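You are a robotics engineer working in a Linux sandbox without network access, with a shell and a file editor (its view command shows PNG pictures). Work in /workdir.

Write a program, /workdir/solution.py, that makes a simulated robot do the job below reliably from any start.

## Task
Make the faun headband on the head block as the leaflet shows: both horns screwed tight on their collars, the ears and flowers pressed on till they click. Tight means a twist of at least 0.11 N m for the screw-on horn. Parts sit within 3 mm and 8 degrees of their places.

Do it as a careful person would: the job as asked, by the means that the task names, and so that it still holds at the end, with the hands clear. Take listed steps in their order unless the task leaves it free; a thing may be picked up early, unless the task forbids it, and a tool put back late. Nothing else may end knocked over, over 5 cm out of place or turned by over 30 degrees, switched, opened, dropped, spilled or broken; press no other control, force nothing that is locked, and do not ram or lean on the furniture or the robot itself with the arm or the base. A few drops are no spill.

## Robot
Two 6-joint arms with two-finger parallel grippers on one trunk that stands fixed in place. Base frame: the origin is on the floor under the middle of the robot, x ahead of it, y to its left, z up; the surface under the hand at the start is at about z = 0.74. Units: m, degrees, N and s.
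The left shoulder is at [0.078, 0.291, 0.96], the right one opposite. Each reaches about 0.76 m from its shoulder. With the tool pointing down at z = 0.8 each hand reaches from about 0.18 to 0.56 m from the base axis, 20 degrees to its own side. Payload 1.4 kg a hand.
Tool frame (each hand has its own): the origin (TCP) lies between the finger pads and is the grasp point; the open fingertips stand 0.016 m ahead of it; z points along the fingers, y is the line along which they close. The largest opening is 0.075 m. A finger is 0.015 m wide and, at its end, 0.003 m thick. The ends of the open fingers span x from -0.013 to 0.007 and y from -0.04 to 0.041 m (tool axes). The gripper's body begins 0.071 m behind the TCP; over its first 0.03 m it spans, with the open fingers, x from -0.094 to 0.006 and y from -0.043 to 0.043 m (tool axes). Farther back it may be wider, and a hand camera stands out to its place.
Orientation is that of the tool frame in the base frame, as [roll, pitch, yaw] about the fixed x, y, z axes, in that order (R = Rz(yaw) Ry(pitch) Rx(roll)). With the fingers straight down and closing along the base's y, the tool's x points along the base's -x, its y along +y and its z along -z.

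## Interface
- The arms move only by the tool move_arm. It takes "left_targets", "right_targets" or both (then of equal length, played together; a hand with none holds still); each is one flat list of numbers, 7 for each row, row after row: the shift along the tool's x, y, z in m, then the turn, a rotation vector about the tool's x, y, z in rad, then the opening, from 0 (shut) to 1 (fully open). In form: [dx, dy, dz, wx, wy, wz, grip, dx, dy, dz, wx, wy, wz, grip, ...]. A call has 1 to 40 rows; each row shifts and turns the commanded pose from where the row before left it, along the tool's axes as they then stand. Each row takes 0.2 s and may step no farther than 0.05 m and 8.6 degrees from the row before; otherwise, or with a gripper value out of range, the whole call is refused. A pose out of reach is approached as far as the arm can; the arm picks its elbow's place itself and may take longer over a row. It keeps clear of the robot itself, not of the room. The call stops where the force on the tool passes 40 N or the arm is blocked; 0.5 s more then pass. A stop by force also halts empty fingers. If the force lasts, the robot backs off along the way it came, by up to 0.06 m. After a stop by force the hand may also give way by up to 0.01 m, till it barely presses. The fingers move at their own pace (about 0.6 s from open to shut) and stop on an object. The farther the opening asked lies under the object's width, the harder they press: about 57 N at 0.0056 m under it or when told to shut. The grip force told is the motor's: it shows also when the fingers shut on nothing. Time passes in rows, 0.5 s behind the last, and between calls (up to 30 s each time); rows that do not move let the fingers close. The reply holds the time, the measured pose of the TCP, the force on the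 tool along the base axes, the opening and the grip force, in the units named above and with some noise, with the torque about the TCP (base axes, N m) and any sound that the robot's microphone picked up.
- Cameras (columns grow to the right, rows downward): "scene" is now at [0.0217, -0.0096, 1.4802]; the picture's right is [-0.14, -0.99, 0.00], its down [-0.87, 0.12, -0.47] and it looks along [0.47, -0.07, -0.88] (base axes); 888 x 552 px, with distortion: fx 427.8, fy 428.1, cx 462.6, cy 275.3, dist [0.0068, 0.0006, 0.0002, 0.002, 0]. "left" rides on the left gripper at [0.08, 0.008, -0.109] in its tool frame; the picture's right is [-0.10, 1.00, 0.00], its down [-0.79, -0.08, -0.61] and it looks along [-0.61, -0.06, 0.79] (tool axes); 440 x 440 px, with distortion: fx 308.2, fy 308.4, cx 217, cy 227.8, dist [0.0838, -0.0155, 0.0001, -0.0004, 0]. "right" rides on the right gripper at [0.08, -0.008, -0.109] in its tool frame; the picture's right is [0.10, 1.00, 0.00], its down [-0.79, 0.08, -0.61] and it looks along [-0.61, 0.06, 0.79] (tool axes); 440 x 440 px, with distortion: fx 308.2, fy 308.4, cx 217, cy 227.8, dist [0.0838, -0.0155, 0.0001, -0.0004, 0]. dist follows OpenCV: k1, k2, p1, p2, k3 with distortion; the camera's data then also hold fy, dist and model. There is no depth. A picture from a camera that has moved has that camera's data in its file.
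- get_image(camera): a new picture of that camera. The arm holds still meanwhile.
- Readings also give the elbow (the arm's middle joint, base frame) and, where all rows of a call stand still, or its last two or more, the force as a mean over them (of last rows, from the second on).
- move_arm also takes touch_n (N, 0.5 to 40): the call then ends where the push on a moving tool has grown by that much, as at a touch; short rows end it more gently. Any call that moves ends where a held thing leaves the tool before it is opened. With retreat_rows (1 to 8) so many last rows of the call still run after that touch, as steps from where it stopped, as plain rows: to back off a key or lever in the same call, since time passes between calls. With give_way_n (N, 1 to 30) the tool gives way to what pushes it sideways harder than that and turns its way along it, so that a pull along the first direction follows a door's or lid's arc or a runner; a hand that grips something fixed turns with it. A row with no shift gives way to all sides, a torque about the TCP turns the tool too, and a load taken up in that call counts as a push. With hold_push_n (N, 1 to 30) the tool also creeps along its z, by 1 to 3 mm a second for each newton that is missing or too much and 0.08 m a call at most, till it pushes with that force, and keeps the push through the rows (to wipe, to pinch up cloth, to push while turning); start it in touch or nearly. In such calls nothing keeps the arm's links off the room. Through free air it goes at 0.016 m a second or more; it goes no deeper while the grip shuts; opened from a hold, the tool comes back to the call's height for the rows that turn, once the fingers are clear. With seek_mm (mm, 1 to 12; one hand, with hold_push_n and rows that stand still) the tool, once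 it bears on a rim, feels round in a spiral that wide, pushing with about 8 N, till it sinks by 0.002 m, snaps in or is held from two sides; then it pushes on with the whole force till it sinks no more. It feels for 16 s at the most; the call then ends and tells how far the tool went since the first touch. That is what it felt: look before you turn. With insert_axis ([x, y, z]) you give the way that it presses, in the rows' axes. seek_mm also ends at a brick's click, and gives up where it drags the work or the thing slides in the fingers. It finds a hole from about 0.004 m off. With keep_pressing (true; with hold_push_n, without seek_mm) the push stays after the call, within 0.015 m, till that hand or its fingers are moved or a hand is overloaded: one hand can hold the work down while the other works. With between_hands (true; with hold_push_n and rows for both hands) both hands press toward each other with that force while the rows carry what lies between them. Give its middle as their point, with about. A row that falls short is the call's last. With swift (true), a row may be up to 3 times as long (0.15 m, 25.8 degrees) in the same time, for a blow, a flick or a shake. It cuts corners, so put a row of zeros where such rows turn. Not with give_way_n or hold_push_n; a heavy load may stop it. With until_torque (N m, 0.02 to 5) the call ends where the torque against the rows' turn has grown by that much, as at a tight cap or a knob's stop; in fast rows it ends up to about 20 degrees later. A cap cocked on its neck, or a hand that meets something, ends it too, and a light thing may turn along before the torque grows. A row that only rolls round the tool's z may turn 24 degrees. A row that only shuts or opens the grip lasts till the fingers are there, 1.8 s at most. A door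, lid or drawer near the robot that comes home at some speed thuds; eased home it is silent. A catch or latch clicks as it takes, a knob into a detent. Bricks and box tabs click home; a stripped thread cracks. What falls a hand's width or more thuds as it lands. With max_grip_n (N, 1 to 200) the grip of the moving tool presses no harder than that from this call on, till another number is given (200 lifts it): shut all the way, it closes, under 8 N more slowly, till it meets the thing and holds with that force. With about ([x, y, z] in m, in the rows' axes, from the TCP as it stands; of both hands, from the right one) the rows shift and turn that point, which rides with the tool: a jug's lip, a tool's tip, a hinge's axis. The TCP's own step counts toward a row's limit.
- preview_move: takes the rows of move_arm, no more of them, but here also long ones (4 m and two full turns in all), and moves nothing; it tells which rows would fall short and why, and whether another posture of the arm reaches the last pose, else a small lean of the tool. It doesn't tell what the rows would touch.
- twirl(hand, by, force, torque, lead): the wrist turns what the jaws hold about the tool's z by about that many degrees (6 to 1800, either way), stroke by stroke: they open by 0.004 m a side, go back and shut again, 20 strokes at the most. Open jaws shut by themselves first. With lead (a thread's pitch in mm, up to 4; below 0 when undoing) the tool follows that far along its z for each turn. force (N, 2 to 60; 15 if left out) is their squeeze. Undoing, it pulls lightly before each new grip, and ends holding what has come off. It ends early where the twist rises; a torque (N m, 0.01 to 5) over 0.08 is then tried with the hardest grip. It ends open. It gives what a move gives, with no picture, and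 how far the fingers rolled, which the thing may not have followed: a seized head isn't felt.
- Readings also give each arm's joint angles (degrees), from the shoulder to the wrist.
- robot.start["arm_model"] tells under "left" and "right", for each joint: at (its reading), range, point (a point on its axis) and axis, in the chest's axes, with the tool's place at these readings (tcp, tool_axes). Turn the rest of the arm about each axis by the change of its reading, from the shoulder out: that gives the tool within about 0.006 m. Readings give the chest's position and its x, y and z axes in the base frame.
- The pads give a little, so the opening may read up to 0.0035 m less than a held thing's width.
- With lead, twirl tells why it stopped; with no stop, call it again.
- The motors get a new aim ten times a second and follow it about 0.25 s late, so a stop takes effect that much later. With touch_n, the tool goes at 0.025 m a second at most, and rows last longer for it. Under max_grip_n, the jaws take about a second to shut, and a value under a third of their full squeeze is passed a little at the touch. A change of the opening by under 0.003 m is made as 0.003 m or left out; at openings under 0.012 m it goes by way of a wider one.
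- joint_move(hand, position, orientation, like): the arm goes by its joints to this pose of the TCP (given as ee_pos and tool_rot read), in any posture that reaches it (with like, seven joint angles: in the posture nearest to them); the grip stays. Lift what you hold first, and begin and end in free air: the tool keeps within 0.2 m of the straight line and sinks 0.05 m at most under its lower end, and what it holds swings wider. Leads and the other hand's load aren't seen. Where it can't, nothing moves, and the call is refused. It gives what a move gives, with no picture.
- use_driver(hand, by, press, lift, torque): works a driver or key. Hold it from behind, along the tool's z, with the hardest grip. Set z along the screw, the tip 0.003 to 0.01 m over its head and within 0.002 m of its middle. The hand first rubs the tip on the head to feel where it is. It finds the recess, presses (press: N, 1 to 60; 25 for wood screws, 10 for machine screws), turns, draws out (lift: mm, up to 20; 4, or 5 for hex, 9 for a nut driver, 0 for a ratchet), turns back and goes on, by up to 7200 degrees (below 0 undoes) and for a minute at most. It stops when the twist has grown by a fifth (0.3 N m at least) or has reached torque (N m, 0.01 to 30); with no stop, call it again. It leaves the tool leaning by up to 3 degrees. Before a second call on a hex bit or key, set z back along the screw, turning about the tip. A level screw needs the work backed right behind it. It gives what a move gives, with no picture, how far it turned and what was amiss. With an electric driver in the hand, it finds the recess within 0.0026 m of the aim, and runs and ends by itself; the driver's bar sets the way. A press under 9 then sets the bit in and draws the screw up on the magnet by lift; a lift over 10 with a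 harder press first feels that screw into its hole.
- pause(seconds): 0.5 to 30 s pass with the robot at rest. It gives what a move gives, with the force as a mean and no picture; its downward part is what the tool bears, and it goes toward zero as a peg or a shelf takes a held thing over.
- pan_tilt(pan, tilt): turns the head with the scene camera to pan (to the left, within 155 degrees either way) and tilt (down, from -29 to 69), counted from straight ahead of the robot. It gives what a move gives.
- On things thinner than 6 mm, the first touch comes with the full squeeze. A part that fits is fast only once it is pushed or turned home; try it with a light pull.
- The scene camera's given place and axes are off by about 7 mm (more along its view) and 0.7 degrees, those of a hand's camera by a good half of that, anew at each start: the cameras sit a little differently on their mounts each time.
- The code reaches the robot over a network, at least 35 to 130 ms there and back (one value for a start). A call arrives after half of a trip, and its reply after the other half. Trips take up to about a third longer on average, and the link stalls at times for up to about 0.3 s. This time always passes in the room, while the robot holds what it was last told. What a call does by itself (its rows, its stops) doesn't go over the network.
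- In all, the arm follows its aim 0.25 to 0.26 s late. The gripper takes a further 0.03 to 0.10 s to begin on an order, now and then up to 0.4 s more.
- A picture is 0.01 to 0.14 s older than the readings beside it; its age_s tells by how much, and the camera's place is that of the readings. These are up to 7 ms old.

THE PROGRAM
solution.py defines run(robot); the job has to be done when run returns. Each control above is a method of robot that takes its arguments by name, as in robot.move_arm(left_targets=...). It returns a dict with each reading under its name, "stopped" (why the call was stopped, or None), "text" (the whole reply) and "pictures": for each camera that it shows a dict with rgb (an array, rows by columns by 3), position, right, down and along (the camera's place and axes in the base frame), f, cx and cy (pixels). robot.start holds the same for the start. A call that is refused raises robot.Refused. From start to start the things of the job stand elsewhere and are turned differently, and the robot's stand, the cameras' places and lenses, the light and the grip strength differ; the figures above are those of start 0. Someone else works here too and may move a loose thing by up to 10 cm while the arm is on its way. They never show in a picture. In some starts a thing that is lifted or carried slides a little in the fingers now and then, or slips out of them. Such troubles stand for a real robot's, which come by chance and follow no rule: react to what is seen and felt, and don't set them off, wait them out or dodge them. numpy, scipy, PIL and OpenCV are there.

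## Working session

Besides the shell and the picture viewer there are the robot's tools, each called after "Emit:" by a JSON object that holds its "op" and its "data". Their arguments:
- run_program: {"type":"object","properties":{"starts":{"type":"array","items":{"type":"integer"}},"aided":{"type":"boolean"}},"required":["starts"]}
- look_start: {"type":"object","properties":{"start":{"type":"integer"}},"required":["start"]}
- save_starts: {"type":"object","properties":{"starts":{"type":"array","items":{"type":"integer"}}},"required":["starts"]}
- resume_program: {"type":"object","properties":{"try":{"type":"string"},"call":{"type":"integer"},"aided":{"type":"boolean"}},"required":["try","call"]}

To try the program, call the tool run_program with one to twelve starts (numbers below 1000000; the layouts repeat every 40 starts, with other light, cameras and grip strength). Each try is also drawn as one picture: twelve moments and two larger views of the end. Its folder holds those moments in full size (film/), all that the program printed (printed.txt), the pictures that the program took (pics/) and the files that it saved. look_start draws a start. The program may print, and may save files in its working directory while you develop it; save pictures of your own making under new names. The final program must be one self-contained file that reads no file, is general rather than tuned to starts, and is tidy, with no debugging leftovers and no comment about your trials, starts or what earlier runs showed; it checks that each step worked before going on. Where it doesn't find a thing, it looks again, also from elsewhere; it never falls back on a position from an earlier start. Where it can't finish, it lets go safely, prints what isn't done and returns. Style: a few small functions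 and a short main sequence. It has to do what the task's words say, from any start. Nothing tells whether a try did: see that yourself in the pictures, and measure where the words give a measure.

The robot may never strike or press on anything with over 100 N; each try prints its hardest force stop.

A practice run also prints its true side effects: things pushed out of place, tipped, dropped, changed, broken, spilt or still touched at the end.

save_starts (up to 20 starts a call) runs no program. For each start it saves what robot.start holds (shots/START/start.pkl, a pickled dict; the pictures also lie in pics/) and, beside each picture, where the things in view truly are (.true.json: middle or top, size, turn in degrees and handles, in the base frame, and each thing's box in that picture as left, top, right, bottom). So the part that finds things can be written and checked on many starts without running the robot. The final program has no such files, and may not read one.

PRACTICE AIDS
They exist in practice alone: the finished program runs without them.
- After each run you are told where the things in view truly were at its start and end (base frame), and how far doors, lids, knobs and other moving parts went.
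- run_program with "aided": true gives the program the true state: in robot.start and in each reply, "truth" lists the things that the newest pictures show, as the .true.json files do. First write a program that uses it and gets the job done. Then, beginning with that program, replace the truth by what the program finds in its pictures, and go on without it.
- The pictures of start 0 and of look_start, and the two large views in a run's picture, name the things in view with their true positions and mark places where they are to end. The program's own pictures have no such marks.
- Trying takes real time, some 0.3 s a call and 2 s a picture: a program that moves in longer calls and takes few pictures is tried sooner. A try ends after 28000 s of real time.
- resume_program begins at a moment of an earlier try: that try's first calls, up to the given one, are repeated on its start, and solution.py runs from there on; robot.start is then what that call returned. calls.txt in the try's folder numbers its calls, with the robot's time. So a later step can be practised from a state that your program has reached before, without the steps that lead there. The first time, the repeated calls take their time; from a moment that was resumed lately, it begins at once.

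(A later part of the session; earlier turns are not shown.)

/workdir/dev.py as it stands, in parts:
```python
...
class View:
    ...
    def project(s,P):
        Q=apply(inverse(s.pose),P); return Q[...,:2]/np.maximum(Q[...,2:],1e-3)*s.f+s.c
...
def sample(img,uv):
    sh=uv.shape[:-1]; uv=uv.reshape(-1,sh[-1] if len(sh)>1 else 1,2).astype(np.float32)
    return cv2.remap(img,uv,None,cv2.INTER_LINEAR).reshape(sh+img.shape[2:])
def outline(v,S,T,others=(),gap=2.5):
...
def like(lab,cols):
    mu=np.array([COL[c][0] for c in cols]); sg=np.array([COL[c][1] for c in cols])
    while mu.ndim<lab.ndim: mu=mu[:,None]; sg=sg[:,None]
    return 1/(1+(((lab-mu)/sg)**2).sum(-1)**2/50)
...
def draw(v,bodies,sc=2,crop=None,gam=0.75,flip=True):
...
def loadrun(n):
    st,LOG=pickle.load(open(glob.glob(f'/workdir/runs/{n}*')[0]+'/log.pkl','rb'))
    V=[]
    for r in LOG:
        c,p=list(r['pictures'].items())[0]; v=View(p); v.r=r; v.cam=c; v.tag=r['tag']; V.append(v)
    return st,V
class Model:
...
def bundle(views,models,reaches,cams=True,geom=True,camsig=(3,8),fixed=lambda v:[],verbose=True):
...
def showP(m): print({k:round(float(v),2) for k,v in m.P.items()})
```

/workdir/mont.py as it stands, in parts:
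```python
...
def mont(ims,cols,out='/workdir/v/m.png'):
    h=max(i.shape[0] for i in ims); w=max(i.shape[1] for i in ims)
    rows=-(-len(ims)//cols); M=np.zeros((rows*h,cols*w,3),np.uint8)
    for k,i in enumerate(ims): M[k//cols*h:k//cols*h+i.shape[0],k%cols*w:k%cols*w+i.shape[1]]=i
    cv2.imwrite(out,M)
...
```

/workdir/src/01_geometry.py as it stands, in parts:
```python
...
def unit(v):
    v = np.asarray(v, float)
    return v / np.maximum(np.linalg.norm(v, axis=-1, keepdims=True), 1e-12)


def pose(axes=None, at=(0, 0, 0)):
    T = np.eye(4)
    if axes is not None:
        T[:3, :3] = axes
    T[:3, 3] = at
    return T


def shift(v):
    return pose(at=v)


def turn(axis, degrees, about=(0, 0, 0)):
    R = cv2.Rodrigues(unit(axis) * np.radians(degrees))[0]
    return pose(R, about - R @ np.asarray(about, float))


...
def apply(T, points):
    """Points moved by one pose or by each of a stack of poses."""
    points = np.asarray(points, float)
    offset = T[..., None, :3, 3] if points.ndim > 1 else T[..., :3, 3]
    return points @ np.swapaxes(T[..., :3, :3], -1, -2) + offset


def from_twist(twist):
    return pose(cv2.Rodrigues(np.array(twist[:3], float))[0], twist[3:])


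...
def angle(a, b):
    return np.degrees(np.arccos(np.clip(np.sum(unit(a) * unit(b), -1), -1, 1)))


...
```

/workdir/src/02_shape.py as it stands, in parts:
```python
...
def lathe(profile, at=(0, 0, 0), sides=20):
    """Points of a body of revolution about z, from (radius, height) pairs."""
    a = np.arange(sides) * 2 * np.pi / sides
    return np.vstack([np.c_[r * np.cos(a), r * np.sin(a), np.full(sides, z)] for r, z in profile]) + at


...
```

View /workdir/v/m.png

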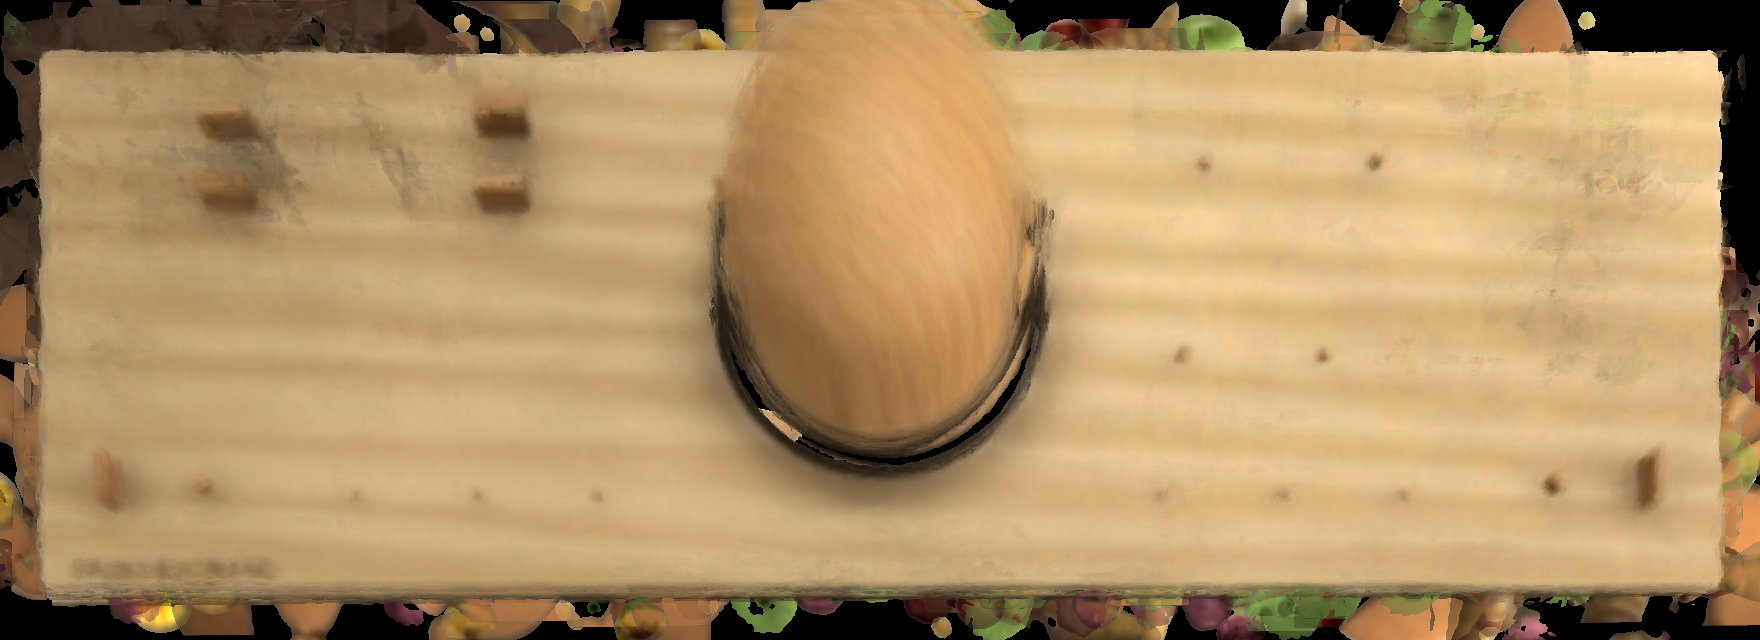

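```bash
cd /workdir; cat > models.py <<'E'
def band_fn(p):
    out=[]
    def arch(a,d): return [(p.ax-d)*np.cos(a),p.zc+(p.az-d)*np.sin(a)]
    A=np.radians(np.linspace(0,180,19))
    for a,b in zip(A,A[1:]):
        out.append(('brown',np.array([[arch(t,d)[0],y,arch(t,d)[1]] for t in (a,b) for d in (0,p.th) for y in (-p.w,p.w)])))
    out+=[('green',lathe([(p.cr,p.zc+p.az-1),(p.cr,p.cz)],sides=16)),('steel',lathe([(p.pr,0),(p.pr,p.ph-1),(p.pr-.8,p.ph)],(0,0,p.cz),10))]
    nodes=[np.array(v) for v in [(0,p.v0y,p.v0z),(p.v1x,p.v1y,p.v1z),(p.v2x,p.v2y,p.v2z)]]
    for s in (1,-1):
        m=np.array([s,1,1]); o=[]
        o.append(('brown',np.array([[x-d,y,z] for x,z in ((p.ax,p.zc),(p.fx,0)) for d in (0,p.th) for y in (-p.w,p.w)])))
        bs=lathe([(p.br,p.bz),(p.br,0)],(p.sx,0,0),24); bs[24:,2]=p.zc+(p.az-2)*np.sqrt(1-(p.sx/(p.ax-2))**2)-p.bs*(bs[24:,0]-p.sx)
        o.append(('brown',bs))
        o.append(('steel',lathe([(p.sr,p.bz),(p.sr,p.sz-1.2),(p.sr-1.2,p.sz)],(p.sx,0,0),12)))
        o.append(('brown',box((p.ax-2,-p.tw,p.tz-p.tt),(p.tx,p.tw,p.tz))))
        e=lathe([(p.er,0),(p.er,p.eh-1.2),(p.er-1,p.eh)],sides=16); e[:,0]=np.clip(e[:,0],-p.ef2,p.ef)
        o.append(('steel',e+(p.ex,0,p.tz)))
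        path=[n-(0,0,p.vd) for n in nodes]+[np.array([p.kx,p.ky,p.kz]),np.array([p.jx,p.jy,p.jz])]
        o+=[('green',rod(a,b,p.vr)) for a,b in zip(path,path[1:])]
        for k,n in enumerate(nodes):
            if k or s>0:
                o.append(('green',lathe([(p.nr2,-p.nh),(p.nr,0)],n,16)))
                o.append(('steel',lathe([(p.pr,0),(p.pr,p.ph-1),(p.pr-.8,p.ph)],n,10)))
            for q in ((1,-1) if k else (1,)):
                lf=np.array([[0,-p.lw0,0],[0,p.lw0,0],[p.lm,-p.lw,0],[p.lm,p.lw,0],[p.ll,0,0],[p.lm,0,p.lt],[p.lm,0,-p.lt]])
                lf[:,2]+=lf[:,0]*p.ls/16
                o.append(('green',apply(turn(Z,-90+q*p.la*4),lf)+n-(0,0,p.ld)))
        out+=[(c,v*m) for c,v in o]
    return out
BAND=dict(ax=68,az=60,zc=56,th=3.5,w=12,fx=68,cr=5,cz=118,pr=1.7,ph=7,v0y=-46.6,v0z=112.6,v1x=33.3,v1y=-43.5,v1z=105.7,v2x=64.5,v2y=-34.2,v2z=90.4,
 br=11,bz=115,sx=40.5,bs=0.65,sr=3,sz=132,tw=9,tz=71.5,tt=4,tx=95,er=4,eh=9,ef=3,ef2=3,ex=83.4,vd=9,kx=69,ky=-22,kz=70,jx=68,jy=-10,jz=66,vr=2.3,nr=5,nr2=4.5,nh=11,lw0=1.5,lm=12,lw=2.7,ll=17,lt=0.8,ls=0,la=10,ld=6)
def head_fn(p):
    # head frame = board frame: axes as the base, origin on the board's top under the head
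    prof=[(1,p.bh)]+[(np.cos(a)**(1+p.e1/20),p.zc+p.az*np.sin(a)**(1+p.e2/20)) for a in np.radians(np.linspace(0,87,12))]
    out=[('head',lathe(prof,sides=40)*(p.rx,p.ry,1)),('dark',lathe([(p.br,0),(p.br,p.bh-p.bc),(p.br-p.bc2,p.bh)],sides=48))]
    for s in (1,-1):
        out.append(('dark',box((-p.sw,p.ry-4,p.sz-p.st),(p.sw,p.so,p.sz))*(1,s,1)))
        for t in (1,-1):
            out.append(('dark',np.array([[x,y,z] for x,z in ((p.c0,p.sz),(p.c1,p.sz),(p.c2,p.cz),(p.c3,p.cz)) for y in (p.ry-6,p.co)])*(t,s,1)))
    return out
HEAD=dict(rx=72,ry=63,zc=93,az=58,e1=0,e2=0,br=82,bh=12,bc=3,bc2=3,sw=21,sz=39,st=5,so=77,c0=13,c1=21,c2=18,c3=21,cz=66,co=76)
def board_fn(p):
    out=[('board',box((-135,-420,-p.h),(135,420,0)))]
    for s in (1,-1):
        out+=[('peg',lathe([(p.fr,0),(p.fr,p.fh)],(p.fx,s*y,0),8)) for y in (p.f1,p.f2,p.f3)]
        out+=[('peg',lathe([(p.er,0),(p.er,p.eh)],(p.ex,s*p.ey,0),8)),('peg',box((p.ex-p.pw,p.py-p.pt,0),(p.ex+p.pw,p.py+p.pt,p.ph))*(1,s,1))]
        out+=[('peg',box((-p.bt,-p.bw,0),(p.bt,p.bw,p.bh))+(p.bx+t*p.bdx,p.by+s*p.bdy,0)) for t in (1,-1)]
    out+=[('peg',lathe([(p.hr,0),(p.hr,p.hh)],(p.hx,y,0),8)) for y in (p.h1,p.h2)]
    out+=[('peg',lathe([(p.cr,0),(p.cr,p.ch)],(p.cx,y,0),8)) for y in (p.c1,p.c2)]
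    return out
BOARD=dict(h=9,fr=1.6,fh=5,fx=-90,f1=140,f2=200,f3=260,er=3.5,eh=9,ex=-85,ey=335,pw=12,py=380,pt=2,ph=20,bt=3,bw=12,bh=14,bx=75,bdx=18,by=255,bdy=66,hr=2.2,hh=7,hx=75,h1=-160,h2=-245,cr=2.2,ch=6,cx=-20,c1=-150,c2=-220)
def shiftsearch(v,bodies,rng=40,step=2):
    U=[];N=[];C=[]
    for k,(S,T) in enumerate(bodies):
        i,uv,n,ln=outline(v,S,T,[b for j,b in enumerate(bodies) if j!=k]); U.append(uv);N.append(n);C+=list(np.array(S.colours)[S.piece[i]])
    U,N,C=np.vstack(U),np.vstack(N),np.array(C)
    if len(U)<10: return
    g=np.arange(-rng,rng+1,step); D=np.stack(np.meshgrid(g,g),-1).reshape(-1,2); sc=np.zeros(len(D))
    for c in set(C):
        M=cv2.GaussianBlur(like(v.lab,[c]).astype(np.float32),(0,0),2); m=C==c
        sc+=((sample(M,(U-3*N)[m][:,None]+D)-sample(M,(U+4*N)[m][:,None]+D))*sample(v.valid,U[m][:,None]+D)).sum(0)
    d=D[sc.argmax()]/v.f
    v.pose=v.pose@from_twist([d[1],-d[0],0,0,0,0])
E
cat > g1.py <<'E'
exec(open('dev.py').read()); exec(open('models.py').read())
st,V=loadrun('005')
for cam in ('left','right'):
    M=np.percentile([v.rgb.max(2) for v in V if v.cam==cam],85,axis=0)<110
    for v in V:
        if v.cam==cam: v.valid=v.valid*(1-cv2.dilate(M.astype(np.float32),np.ones((9,9))))
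band=Model(band_fn,BAND,shift((431,225.5,811))@turn(Z,-3)@turn(Y,-4)@shift((0,0,-66)),sig=4)
TB=shift((530,25,749))
head=Model(head_fn,HEAD,TB,movable=False,step=4,sig=4); board=Model(board_fn,BOARD,TB,movable=False,step=6)
W=V[:17]
for v in W: shiftsearch(v,[(band.S,band.T)])
bundle(W,[band],[10,8,8,6,6,6,4,4],geom=False)
bundle(W,[band],[6,6,6,4,4,4,3,3])
showP(band)
W=V[:17]+V[24:28]
for v in V[24:28]: shiftsearch(v,[(head.S,head.T),(board.S,board.T)])
bundle(W,[band,head,board],[16,16,12,12,12,8,8,8],geom=False)
bundle(W,[band,head,board],[8,8,6,6,6,4,4,4,3,3,3])
for m in (band,head,board): showP(m)
print(band.T)
pickle.dump(([v.pose for v in V],[(m.P,m.T) for m in (band,head,board)]),open('g1.pkl','wb'))
mont([draw(V[k],[(m.S,m.T) for m in (band,head,board)])[200:] for k in (2,4,8,13,15,25)],2)
E
time python3 g1.py
```

```text
reach 10 n 12740 wrms 2.491 sumw 1703
reach 8 n 12721 wrms 1.834 sumw 1920
reach 8 n 12701 wrms 1.662 sumw 2267
reach 6 n 12683 wrms 1.225 sumw 2250
reach 6 n 12650 wrms 1.146 sumw 2447
reach 6 n 12611 wrms 1.104 sumw 2573
reach 4 n 12574 wrms 0.819 sumw 2188
reach 4 n 12544 wrms 0.805 sumw 2246
reach 6 n 12510 wrms 1.059 sumw 2759
reach 6 n 12472 wrms 0.833 sumw 3345
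reach 6 n 12308 wrms 0.724 sumw 3637
reach 4 n 12239 wrms 0.495 sumw 3468
reach 4 n 12270 wrms 0.458 sumw 3576
reach 4 n 12375 wrms 0.442 sumw 3621
reach 3 n 12339 wrms 0.354 sumw 3440
reach 3 n 12326 wrms 0.348 sumw 3465
{'ax': 69.61, 'az': 68.46, 'zc': 46.61, 'th': 3.39, 'w': 12.93, 'fx': 69.9, 'cr': 5.1, 'cz': 118.02, 'pr': 1.46, 'ph': 8.15, 'v0y': -46.93, 'v0z': 112.08, 'v1x': 33.99, 'v1y': -43.92, 'v1z': 105.85, 'v2x': 65.93, 'v2y': -34.96, 'v2z': 89.07, 'br': 11.34, 'bz': 113.6, 'sx': 40.96, 'bs': 0.64, 'sr': 3.03, 'sz': 132.31, 'tw': 8.77, 'tz': 65.64, 'tt': 4.92, 'tx': 94.63, 'er': 3.46, 'eh': 11.18, 'ef': 2.22, 'ef2': 0.79, 'ex': 85.6, 'vd': 9.95, 'kx': 71.87, 'ky': -23.75, 'kz': 68.14, 'jx': 70.89, 'jy': -11.42, 'jz': 58.5, 'vr': 2.49, 'nr': 5.44, 'nr2': 5.48, 'nh': 10.0, 'lw0': 2.68, 'lm': 13.54, 'lw': 2.96, 'll': 17.49, 'lt': 2.22, 'ls': 0.39, 'la': 9.53, 'ld': 7.56}
reach 16 n 20720 wrms 2.327 sumw 5692
reach 16 n 20687 wrms 1.959 sumw 6505
reach 12 n 20663 wrms 1.296 sumw 6735
reach 12 n 20680 wrms 1.234 sumw 6855
reach 12 n 20678 wrms 1.227 sumw 6877
reach 8 n 20678 wrms 0.861 sumw 6507
reach 8 n 20690 wrms 0.847 sumw 6539
reach 8 n 20693 wrms 0.845 sumw 6543
reach 8 n 20697 wrms 0.845 sumw 6544
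reach 8 n 20788 wrms 0.810 sumw 6747
reach 6 n 20700 wrms 0.612 sumw 6680
reach 6 n 20691 wrms 0.564 sumw 6837
reach 6 n 20665 wrms 0.557 sumw 6861
reach 4 n 20635 wrms 0.412 sumw 6479
reach 4 n 20710 wrms 0.400 sumw 6530
reach 4 n 20693 wrms 0.396 sumw 6543
reach 3 n 20700 wrms 0.326 sumw 6228
reach 3 n 20710 wrms 0.322 sumw 6252
reach 3 n 20702 wrms 0.320 sumw 6262
{'ax': 70.36, 'az': 69.79, 'zc': 46.1, 'th': 3.34, 'w': 13.03, 'fx': 70.41, 'cr': 5.18, 'cz': 118.68, 'pr': 1.52, 'ph': 8.22, 'v0y': -47.33, 'v0z': 112.67, 'v1x': 34.27, 'v1y': -44.29, 'v1z': 106.5, 'v2x': 66.5, 'v2y': -35.23, 'v2z': 89.49, 'br': 11.45, 'bz': 114.33, 'sx': 41.31, 'bs': -0.07, 'sr': 3.05, 'sz': 133.23, 'tw': 8.84, 'tz': 65.98, 'tt': 5.01, 'tx': 95.47, 'er': 3.53, 'eh': 11.35, 'ef': 3.03, 'ef2': 0.44, 'ex': 85.96, 'vd': 9.92, 'kx': 72.47, 'ky': -23.94, 'kz': 68.46, 'jx': 71.49, 'jy': -11.52, 'jz': 58.81, 'vr': 2.51, 'nr': 5.51, 'nr2': 5.49, 'nh': 10.1, 'lw0': 3.16, 'lm': 13.74, 'lw': 2.9, 'll': 17.64, 'lt': 2.89, 'ls': 1.01, 'la': 9.51, 'ld': 7.99}
{'rx': 76.34, 'ry': 66.26, 'zc': 88.55, 'az': 62.37, 'e1': -1.22, 'e2': 2.8, 'br': 81.97, 'bh': 30.51, 'bc': 18.36, 'bc2': 8.32, 'sw': 21.15, 'sz': 38.38, 'st': 6.29, 'so': 79.19, 'c0': 10.63, 'c1': 21.05, 'c2': 18.01, 'c3': 22.15, 'cz': 65.1, 'co': 78.25}
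{'h': 9.07, 'fr': 2.14, 'fh': 3.16, 'fx': -90.45, 'f1': 141.0, 'f2': 201.28, 'f3': 261.41, 'er': 4.36, 'eh': 8.78, 'ex': -85.79, 'ey': 336.3, 'pw': 11.88, 'py': 380.45, 'pt': 1.62, 'ph': 17.26, 'bt': 4.29, 'bw': 11.61, 'bh': 18.86, 'bx': 75.76, 'bdx': 18.2, 'by': 256.65, 'bdy': 68.37, 'hr': 2.37, 'hh': 6.03, 'hx': 74.64, 'h1': -160.65, 'h2': -245.74, 'cr': 2.92, 'ch': 4.98, 'cx': -20.4, 'c1': -150.65, 'c2': -220.37}
[[  1.     0.05  -0.07 435.78]
 [ -0.05   1.     0.   225.61]
 [  0.07  -0.     1.   743.24]
 [  0.     0.     0.     1.  ]]
real	0m17.442s
user	0m30.793s
sys	0m0.521s
```

View /workdir/v/m.png

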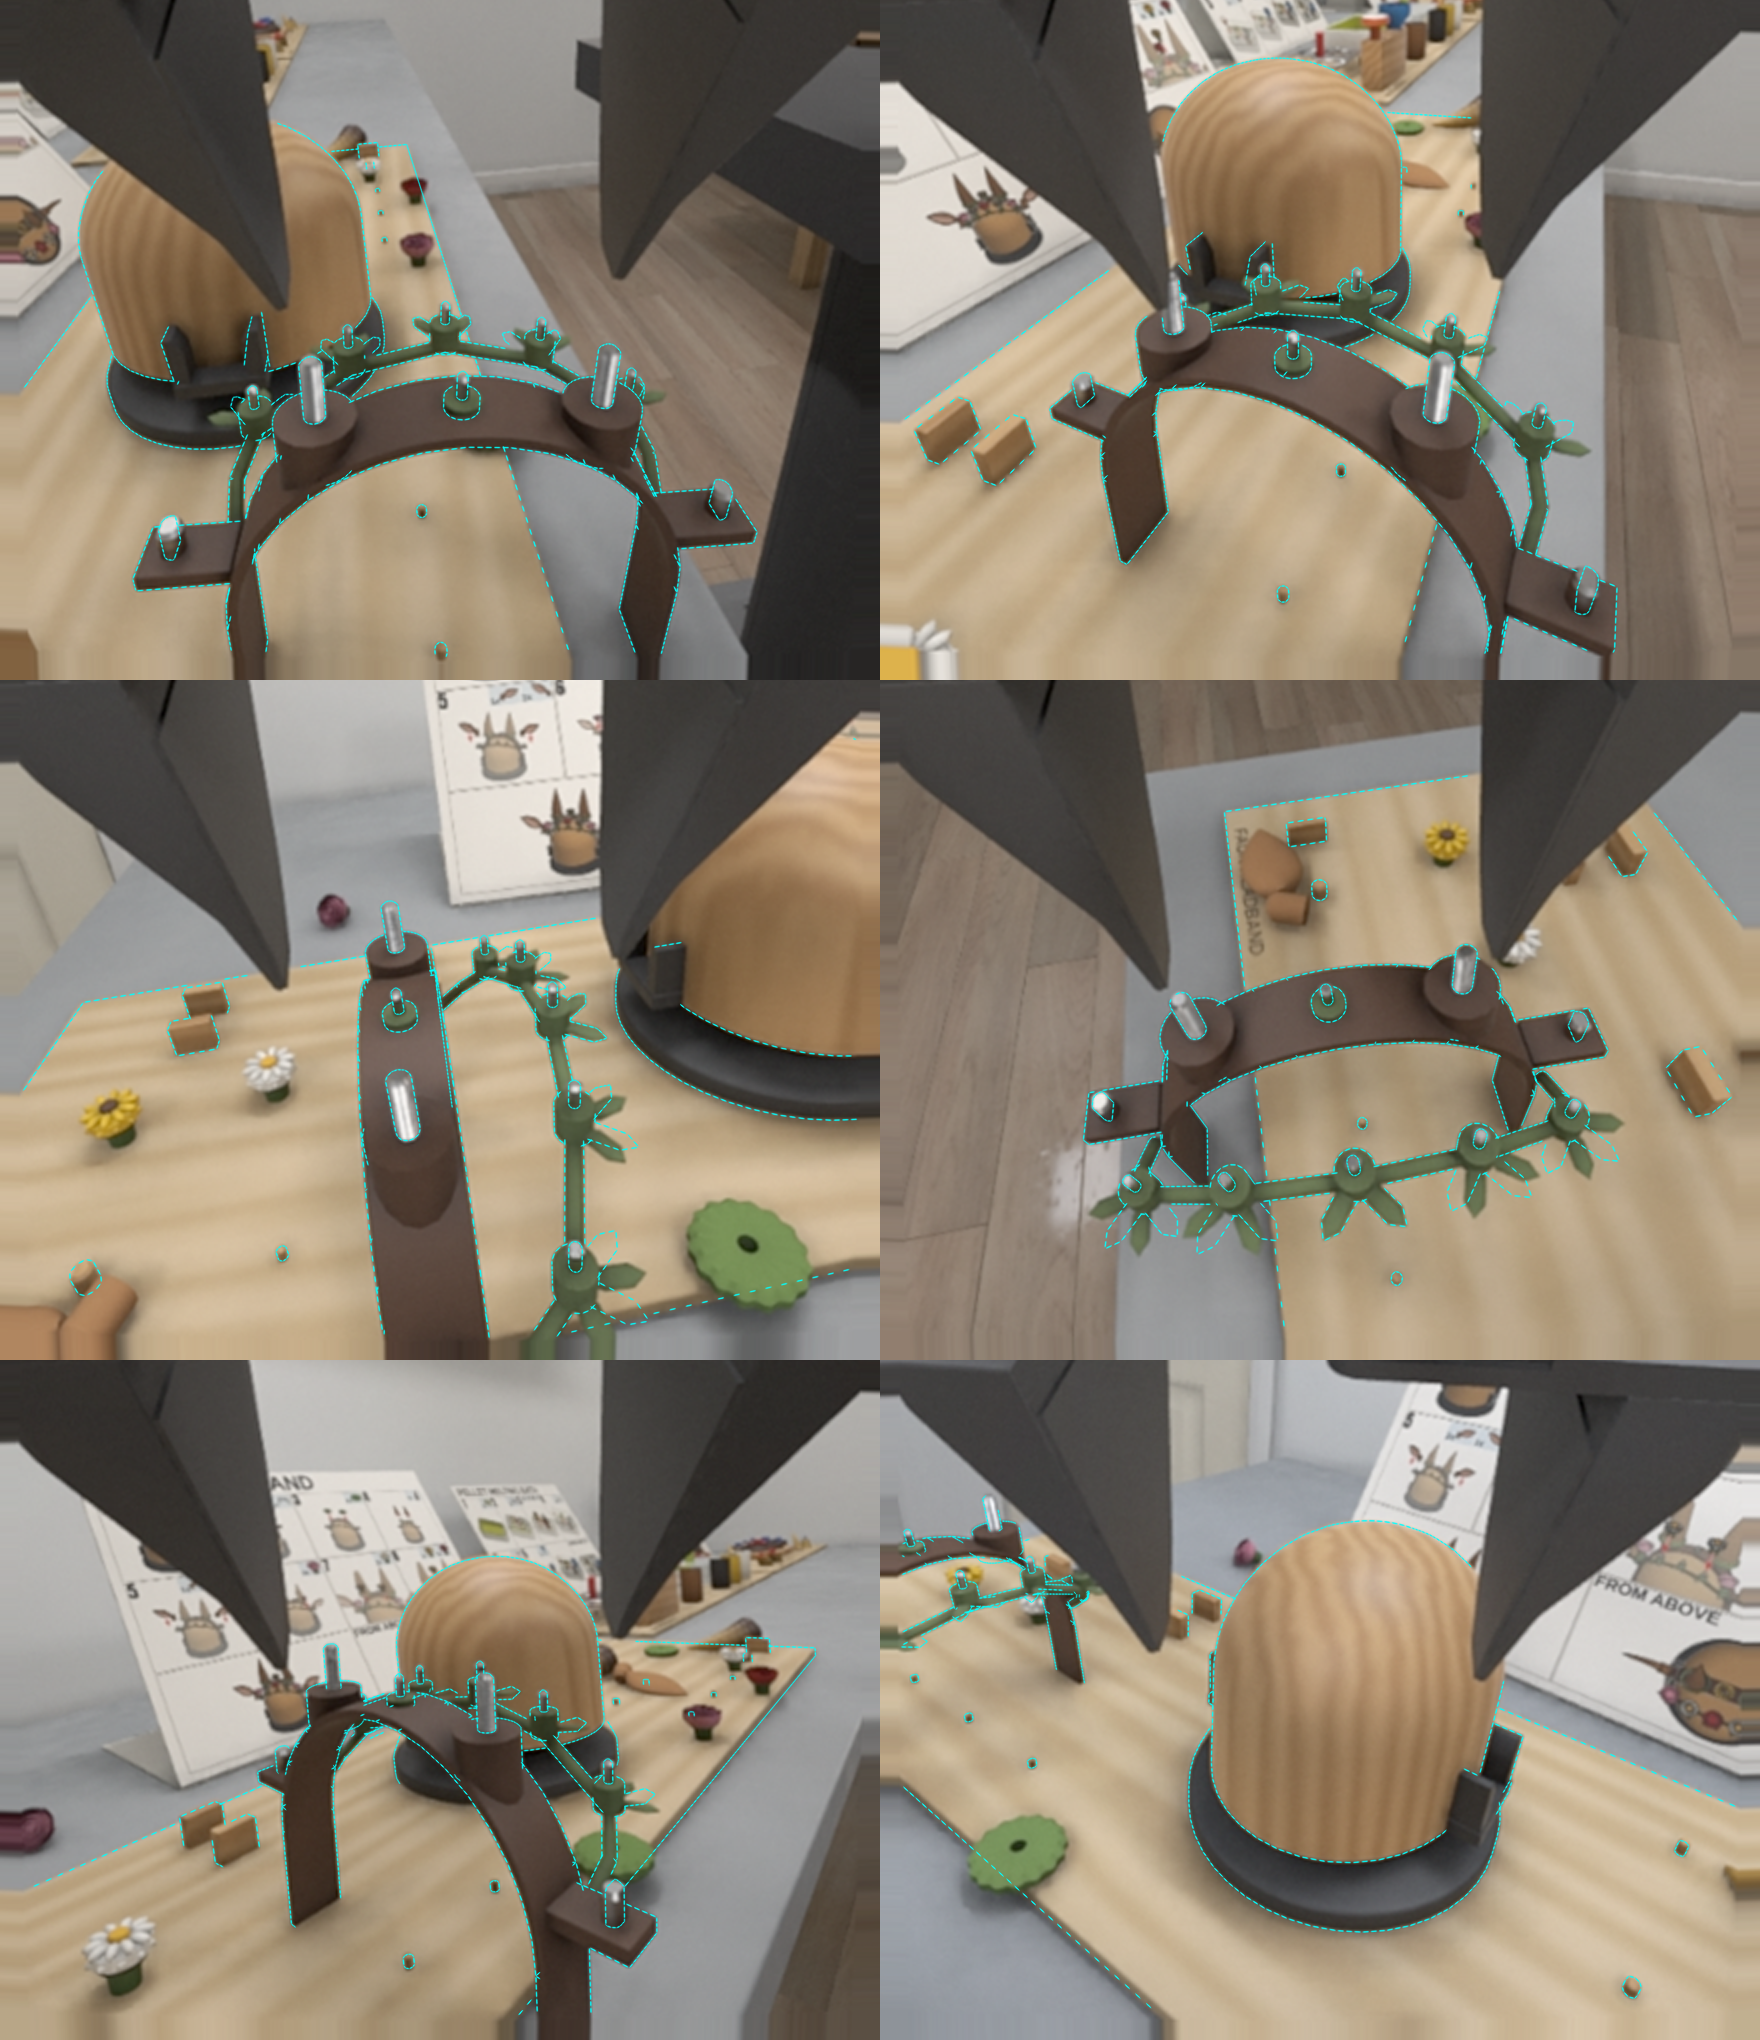

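```bash
cd /workdir; python3 - <<'E'
s=open('models.py').read()
s=s.replace("turn(Z,-90+q*p.la*4)","turn(Z,-90+q*p.la*4+(0,p.l1,p.l2)[k]*4)").replace("la=10,ld=6)","la=10,ld=6,l1=3.5,l2=8)")
s=s.replace("-p.bs*(bs","-0.8*(bs").replace("np.clip(e[:,0],-p.ef2,p.ef)","np.clip(e[:,0],-p.ef,p.ef)")
s=s.replace("prof=[(1,p.bh)]","prof=[(1,p.z0)]").replace("sides=48))]\n","sides=48)),('dark',lathe([(40,p.bh),(40,p.z0)]))]\n").replace("HEAD=dict(","HEAD=dict(z0=30.5,")
s=s.replace("out=[('board',box((-135,-420,-p.h),(135,420,0)))]","out=[('board',np.vstack([box((-135,-420,-p.h),(135,420,-p.cf)),box((-135+p.cf,-420+p.cf,-1),(135-p.cf,420-p.cf,0))]))]").replace("BOARD=dict(","BOARD=dict(cf=1,")
s+='''
BAND.update(ax=70,az=70,zc=45.5,th=3.3,w=13,fx=70,pr=1.5,ph=8,v0y=-47,v0z=112,v1x=34,v1y=-44,v1z=106,v2x=66,v2y=-35,v2z=89,br=11.4,bz=113.6,sx=41,tz=65.6,tt=5,er=4.3,eh=11,ef=3.2,ex=85,vd=10,kx=72,ky=-24,kz=68,jx=71,jy=-11.5,jz=58.5,vr=2.5,nr=5.5,nr2=5.5,nh=10,lw0=2.4,lm=13.5,lw=2.9,ll=18,lt=1.5,ls=1,la=9.5,ld=8)
HEAD.update(rx=76,ry=66,zc=88,az=63,so=79,co=78)
def horn_fn(p):
    n=7; c=np.array([[0,getattr(p,f'y{i}'),getattr(p,f'z{i}')] if i else [0,0,0] for i in range(n+1)])
    t=unit(np.gradient(c,axis=0)); t[0]=Z
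    rings=[apply(pose(np.c_[X,np.cross(t[i],X),t[i]],c[i]),lathe([(getattr(p,f'r{i}'),0)],sides=20)) for i in range(n+1)]
    return [('brown' if i<2 else 'horn',np.vstack(rings[i:i+2])) for i in range(n)]
HORN={}
for i in range(8):
    u=i/7; HORN[f'r{i}']=17*(1-u)**0.75+0.4*u
    if i: HORN[f'y{i}']=27*u**2.2; HORN[f'z{i}']=74*u
def ear_fn(p):
    us=[0,4,10,18,27,36,45,54,p.L]
    ws=[getattr(p,f'w{i}') for i in range(9)]; ts=[getattr(p,f't{i}') for i in range(9)]
    a=np.arange(16)*np.pi/8
    leaf=np.vstack([np.c_[np.full(16,u),t*np.sin(a),w*np.cos(a)] for u,w,t in zip(us,ws,ts)])
    return [('ear',lathe([(p.r,0),(p.r2,p.h1),(p.r3,p.h)])),('ear',apply(turn(Y,-p.ang*2),leaf)+(p.x0,p.y0,p.z0))]
EAR=dict(L=72,r=8.5,r2=8.5,r3=5,h1=18,h=22,ang=14,x0=6,y0=0,z0=14)
for i,(w,t) in enumerate(zip([4,9.5,14,16.5,17,15.5,13,9.5,0.5],[2,3.5,4.5,5,5,4.5,4,3,0.5])): EAR[f'w{i}']=w; EAR[f't{i}']=t
def flower_fn(col):
    def fn(p): return [('green',lathe([(p.sr,0),(p.sr2,p.sh)])),(col,lathe([(getattr(p,f'r{i}'),getattr(p,f'z{i}')) for i in range(4)]))]
    return fn
ROSE=dict(sr=6,sr2=6.3,sh=11,r0=8,z0=11,r1=12,z1=15,r2=13.5,z2=21,r3=8,z3=24)
DAISY=dict(sr=6,sr2=6.3,sh=12,r0=8,z0=12,r1=13,z1=15,r2=13,z2=20,r3=6,z3=23)
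def collar_fn(p): return [('green',lathe([(p.r0,0),(p.r1,p.z1),(p.r2,p.z2),(p.r3,p.z3)],sides=32))]
COLLAR=dict(r0=17,r1=18.5,z1=2,r2=18.5,z2=6,r3=13,z3=9.5)
def bigsearch(views,S,Ts):
    Ts=np.array(Ts); sc=np.zeros(len(Ts)); cols=np.array(S.colours)
    for v in views:
        M={c:cv2.GaussianBlur(like(v.lab,[c]).astype(np.float32),(0,0),2) for c in set(cols)}; A=np.max(list(M.values()),0)
        for k,T in enumerate(Ts):
            tot=np.zeros(A.shape,np.uint8)
            for c in M:
                m=np.zeros(A.shape,np.uint8)
                for cc,P in S.pieces:
                    if cc==c: cv2.fillConvexPoly(m,cv2.convexHull(v.project(apply(T,P)).astype(np.int32)),1)
                sc[k]+=((M[c]-0.35)[m>0]).sum()
    return Ts[sc.argmax()]
'''
open('models.py','w').write(s)
E
cat > g2.py <<'E'
exec(open('dev.py').read()); exec(open('models.py').read())
st,V=loadrun('005')
for cam in ('left','right'):
    M=np.percentile([v.rgb.max(2) for v in V if v.cam==cam],85,axis=0)<110
    for v in V:
        if v.cam==cam: v.valid=v.valid*(1-cv2.dilate(M.astype(np.float32),np.ones((9,9))))
poses,ms=pickle.load(open('g1.pkl','rb'))
for v,p in zip(V,poses): v.pose=p
band=Model(band_fn,BAND,ms[0][1],sig=2)
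TB=shift((530,25,749))
head=Model(head_fn,HEAD,TB,movable=False,step=4,sig=4); board=Model(board_fn,BOARD,TB,movable=False,step=6,free=[k for k in BOARD if k not in ('f1','f2','f3','fx','h1','h2','hx','c1','c2','cx')])
W=V[:17]+V[24:28]
bundle(W,[band,head,board],[6,6,4,4],geom=False,verbose=False)
bundle(W,[band,head,board],[5,4,4,4,3,3,3,2,2,2],verbose=False)
for m in (band,head,board): showP(m)
def init(S,c,views,lying):
    mid=(S.points.min(0)+S.points.max(0))/2
    if not lying: return shift(c)@shift(-mid)
    return bigsearch(views,S,[shift(c)@turn(Z,a)@R@shift(-mid) for a in range(0,360,15) for R in lying])
rest=V[17:24]+V[28:]
sun=Model(flower_fn('yellow'),DAISY,shift((522,371,749))); d1=Model(flower_fn('white'),DAISY,shift((534,296,749))); d2=Model(flower_fn('white'),DAISY,shift((447,-270,749)))
red=Model(flower_fn('red'),ROSE,shift((405,-197,749))); pink=Model(flower_fn('pink'),ROSE,shift((416,-69,749)))
c1=Model(collar_fn,COLLAR,shift((402,117,749))); c2=Model(collar_fn,COLLAR,shift((541,-320,749)))
small=[sun,d1,d2,red,pink,c1,c2]
for v in rest: shiftsearch(v,[(m.S,m.T) for m in small+[board,head]],36)
bundle(V,small+[board,head,band],[12,10,8,8,6,6,4],geom=False,verbose=False,camsig=(2,5))
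le=Model(ear_fn,EAR,None); le.T=init(le.S,(422,379,754),V[17:21],[turn(X,90),turn(X,-90)])
re=Model(ear_fn,EAR,None); re.T=init(re.S,(501,-182,756),V[28:32],[turn(X,90),turn(X,-90)])
h1=Model(horn_fn,HORN,None); h1.T=init(h1.S,(480,-352,761),V[34:38],[turn(Y,100),turn(Y,-100)])
h2=Model(horn_fn,HORN,None); h2.T=init(h2.S,(577,-183,761),[V[k] for k in (29,41,28,38)],[turn(Y,100),turn(Y,-100)])
for h in (h1,h2): h.free=[k for k in HORN if k[0]!='z' or k=='z7']
allm=[band,head,board]+small+[le,re,h1,h2]
bundle(V,allm,[12,12,10,8,8,6,6],geom=False,verbose=False)
bundle(V,allm,[8,6,6,4,4,4,3,3,3])
for m in allm[3:]: showP(m); print('   ',m.S.points.min(0),m.S.points.max(0),apply(m.T,(m.S.points.min(0)+m.S.points.max(0))/2),m.T[2,:3],angle(m.T[:3,2],Z))
pickle.dump(([(v.pose,v.H) for v in V],[(m.P,m.T) for m in allm]),open('g2.pkl','wb'))
mont([draw(V[k],[(m.S,m.T) for m in allm],crop=((220,140),105)) for k in (17,18,19,23,28,32,33,35,36,37,41,44)],4)
E
time python3 g2.py
```

```text
{'ax': 70.09, 'az': 69.83, 'zc': 45.3, 'th': 3.3, 'w': 12.97, 'fx': 70.02, 'cr': 5.2, 'cz': 117.89, 'pr': 1.56, 'ph': 8.22, 'v0y': -47.12, 'v0z': 111.83, 'v1x': 34.1, 'v1y': -44.12, 'v1z': 105.8, 'v2x': 66.19, 'v2y': -35.08, 'v2z': 88.81, 'br': 11.35, 'bz': 113.63, 'sx': 41.13, 'bs': 0.65, 'sr': 3.06, 'sz': 132.4, 'tw': 8.83, 'tz': 65.38, 'tt': 4.84, 'tx': 95.07, 'er': 3.46, 'eh': 11.04, 'ef': 2.65, 'ef2': 3.0, 'ex': 86.02, 'vd': 9.83, 'kx': 72.18, 'ky': -23.89, 'kz': 67.97, 'jx': 71.21, 'jy': -11.44, 'jz': 58.27, 'vr': 2.49, 'nr': 5.5, 'nr2': 5.47, 'nh': 9.94, 'lw0': 2.7, 'lm': 13.58, 'lw': 3.03, 'll': 17.63, 'lt': 2.08, 'ls': 0.09, 'la': 9.5, 'ld': 6.94, 'l1': 5.01, 'l2': 9.99}
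{'z0': 30.24, 'rx': 76.04, 'ry': 66.07, 'zc': 85.65, 'az': 64.5, 'e1': -0.49, 'e2': 1.33, 'br': 81.78, 'bh': 12.74, 'bc': 2.4, 'bc2': 2.88, 'sw': 21.27, 'sz': 38.22, 'st': 6.72, 'so': 78.85, 'c0': 10.91, 'c1': 21.42, 'c2': 17.92, 'c3': 21.95, 'cz': 64.51, 'co': 77.85}
{'cf': 2.09, 'h': 8.52, 'fr': 2.12, 'fh': 2.95, 'fx': -90.0, 'f1': 140.0, 'f2': 200.0, 'f3': 260.0, 'er': 4.34, 'eh': 8.64, 'ex': -85.67, 'ey': 334.92, 'pw': 11.64, 'py': 379.29, 'pt': 2.19, 'ph': 18.62, 'bt': 4.48, 'bw': 11.48, 'bh': 17.98, 'bx': 74.95, 'bdx': 18.04, 'by': 255.51, 'bdy': 67.99, 'hr': 2.6, 'hh': 6.35, 'hx': 75.0, 'h1': -160.0, 'h2': -245.0, 'cr': 2.95, 'ch': 4.43, 'cx': -20.0, 'c1': -150.0, 'c2': -220.0}
reach 8 n 38328 wrms 0.718 sumw 12687
reach 6 n 38744 wrms 0.535 sumw 12724
reach 6 n 38838 wrms 0.519 sumw 12835
reach 4 n 38882 wrms 0.411 sumw 12095
reach 4 n 38866 wrms 0.406 sumw 12148
reach 4 n 38906 wrms 0.403 sumw 12177
reach 3 n 38865 wrms 0.342 sumw 11506
reach 3 n 38826 wrms 0.338 sumw 11549
reach 3 n 38810 wrms 0.337 sumw 11563
{'sr': 6.2, 'sr2': 6.86, 'sh': 11.97, 'r0': 8.07, 'z0': 12.07, 'r1': 11.89, 'z1': 13.78, 'r2': 12.61, 'z2': 20.13, 'r3': 5.83, 'z3': 22.61}
    [-12.61 -12.61   0.  ] [12.61 12.61 22.61] [521.61 371.34 760.04] [ 0.01 -0.    1.  ] 0.4413906576005444
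{'sr': 6.15, 'sr2': 6.89, 'sh': 11.96, 'r0': 8.46, 'z0': 11.88, 'r1': 11.73, 'z1': 14.1, 'r2': 12.24, 'z2': 21.43, 'r3': 5.98, 'z3': 22.87}
    [-12.24 -12.24   0.  ] [12.24 12.24 22.87] [533.47 296.3  760.21] [ 0.02 -0.    1.  ] 1.0908480732558723
{'sr': 6.21, 'sr2': 6.9, 'sh': 11.97, 'r0': 8.49, 'z0': 11.88, 'r1': 11.97, 'z1': 13.92, 'r2': 12.26, 'z2': 21.51, 'r3': 6.18, 'z3': 23.57}
    [-12.26 -12.26   0.  ] [12.26 12.26 23.57] [ 446.8  -270.21  760.22] [0.   0.01 1.  ] 0.4002359344477122
{'sr': 6.17, 'sr2': 6.86, 'sh': 10.96, 'r0': 8.71, 'z0': 11.43, 'r1': 12.13, 'z1': 14.45, 'r2': 13.59, 'z2': 21.09, 'r3': 8.17, 'z3': 23.8}
    [-13.59 -13.59   0.  ] [13.59 13.59 23.8 ] [ 404.75 -197.11  760.28] [0.01 0.   1.  ] 0.30980488878032
{'sr': 6.0, 'sr2': 6.87, 'sh': 10.96, 'r0': 8.45, 'z0': 11.27, 'r1': 12.41, 'z1': 14.67, 'r2': 13.52, 'z2': 20.88, 'r3': 8.2, 'z3': 23.94}
    [-13.52 -13.52   0.  ] [13.52 13.52 23.94] [415.78 -69.   760.46] [-0.   -0.01  1.  ] 0.373129968647117
{'r0': 18.12, 'r1': 20.12, 'z1': 2.7, 'r2': 19.56, 'z2': 6.52, 'r3': 13.64, 'z3': 9.42}
    [-20.12 -20.12   0.  ] [20.12 20.12  9.42] [401.73 117.11 753.77] [-0.   -0.01  1.  ] 0.4069509183597812
{'r0': 17.87, 'r1': 20.17, 'z1': 3.28, 'r2': 19.82, 'z2': 6.48, 'r3': 15.81, 'z3': 9.47}
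    [-20.17 -20.17   0.  ] [20.17 20.17  9.47] [ 541.07 -320.34  753.62] [ 0. -0.  1.] 0.19313138574019614
{'L': 70.32, 'r': 8.57, 'r2': 8.55, 'r3': 4.96, 'h1': 17.88, 'h': 22.11, 'ang': 14.23, 'x0': 7.0, 'y0': -1.88, 'z0': 16.09, 'w0': 3.5, 't0': 2.5, 'w1': 8.71, 't1': 4.79, 'w2': 13.28, 't2': 4.81, 'w3': 16.89, 't3': 4.77, 'w4': 18.42, 't4': 5.17, 'w5': 17.67, 't5': 4.78, 'w6': 14.44, 't6': 3.63, 'w7': 10.15, 't7': 4.07, 'w8': -0.27, 't8': 0.27}
    [-8.57 -8.57  0.  ] [68.95  8.57 50.74] [422.37 380.81 752.32] [-0.14 -0.99 -0.03] 91.52727019559197
{'L': 70.72, 'r': 8.43, 'r2': 8.55, 'r3': 5.19, 'h1': 18.15, 'h': 22.13, 'ang': 13.81, 'x0': 6.58, 'y0': 0.65, 'z0': 16.38, 'w0': 3.45, 't0': 2.31, 'w1': 7.98, 't1': 6.25, 'w2': 13.13, 't2': 5.78, 'w3': 16.9, 't3': 6.02, 'w4': 18.54, 't4': 5.9, 'w5': 17.55, 't5': 5.44, 'w6': 14.72, 't6': 3.84, 'w7': 10.19, 't7': 2.45, 'w8': 0.45, 't8': -0.15}
    [-8.55 -8.55  0.  ] [69.45  8.55 50.45] [ 499.23 -182.33  755.39] [-0.01  0.98 -0.22] 102.57816286378221
{'r0': 17.1, 'r1': 16.27, 'y1': 0.03, 'z1': 10.57, 'r2': 14.88, 'y2': 1.03, 'z2': 21.14, 'r3': 12.98, 'y3': 3.53, 'z3': 31.71, 'r4': 10.64, 'y4': 7.33, 'z4': 42.29, 'r5': 7.64, 'y5': 12.66, 'z5': 52.86, 'r6': 4.53, 'y6': 19.55, 'z6': 63.43, 'r7': 1.08, 'y7': 26.82, 'z7': 73.96}
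    [-17.1 -17.1   0. ] [17.1  27.71 74.58] [ 479.17 -352.17  760.7 ] [ 0.94  0.24 -0.23] 103.22006616011991
{'r0': 17.46, 'r1': 16.09, 'y1': 2.9, 'z1': 10.57, 'r2': 12.94, 'y2': 2.11, 'z2': 21.14, 'r3': 12.26, 'y3': 5.22, 'z3': 31.71, 'r4': 9.97, 'y4': 4.23, 'z4': 42.29, 'r5': 7.02, 'y5': 9.23, 'z5': 52.86, 'r6': 3.97, 'y6': 18.7, 'z6': 63.43, 'r7': 1.59, 'y7': 26.69, 'z7': 73.35}
    [-17.46 -17.46   0.  ] [17.46 27.93 74.35] [ 579.11 -179.7   760.11] [-0.92  0.36 -0.18] 100.65629267497154
real	0m35.543s
user	1m3.606s
sys	0m0.419s
```

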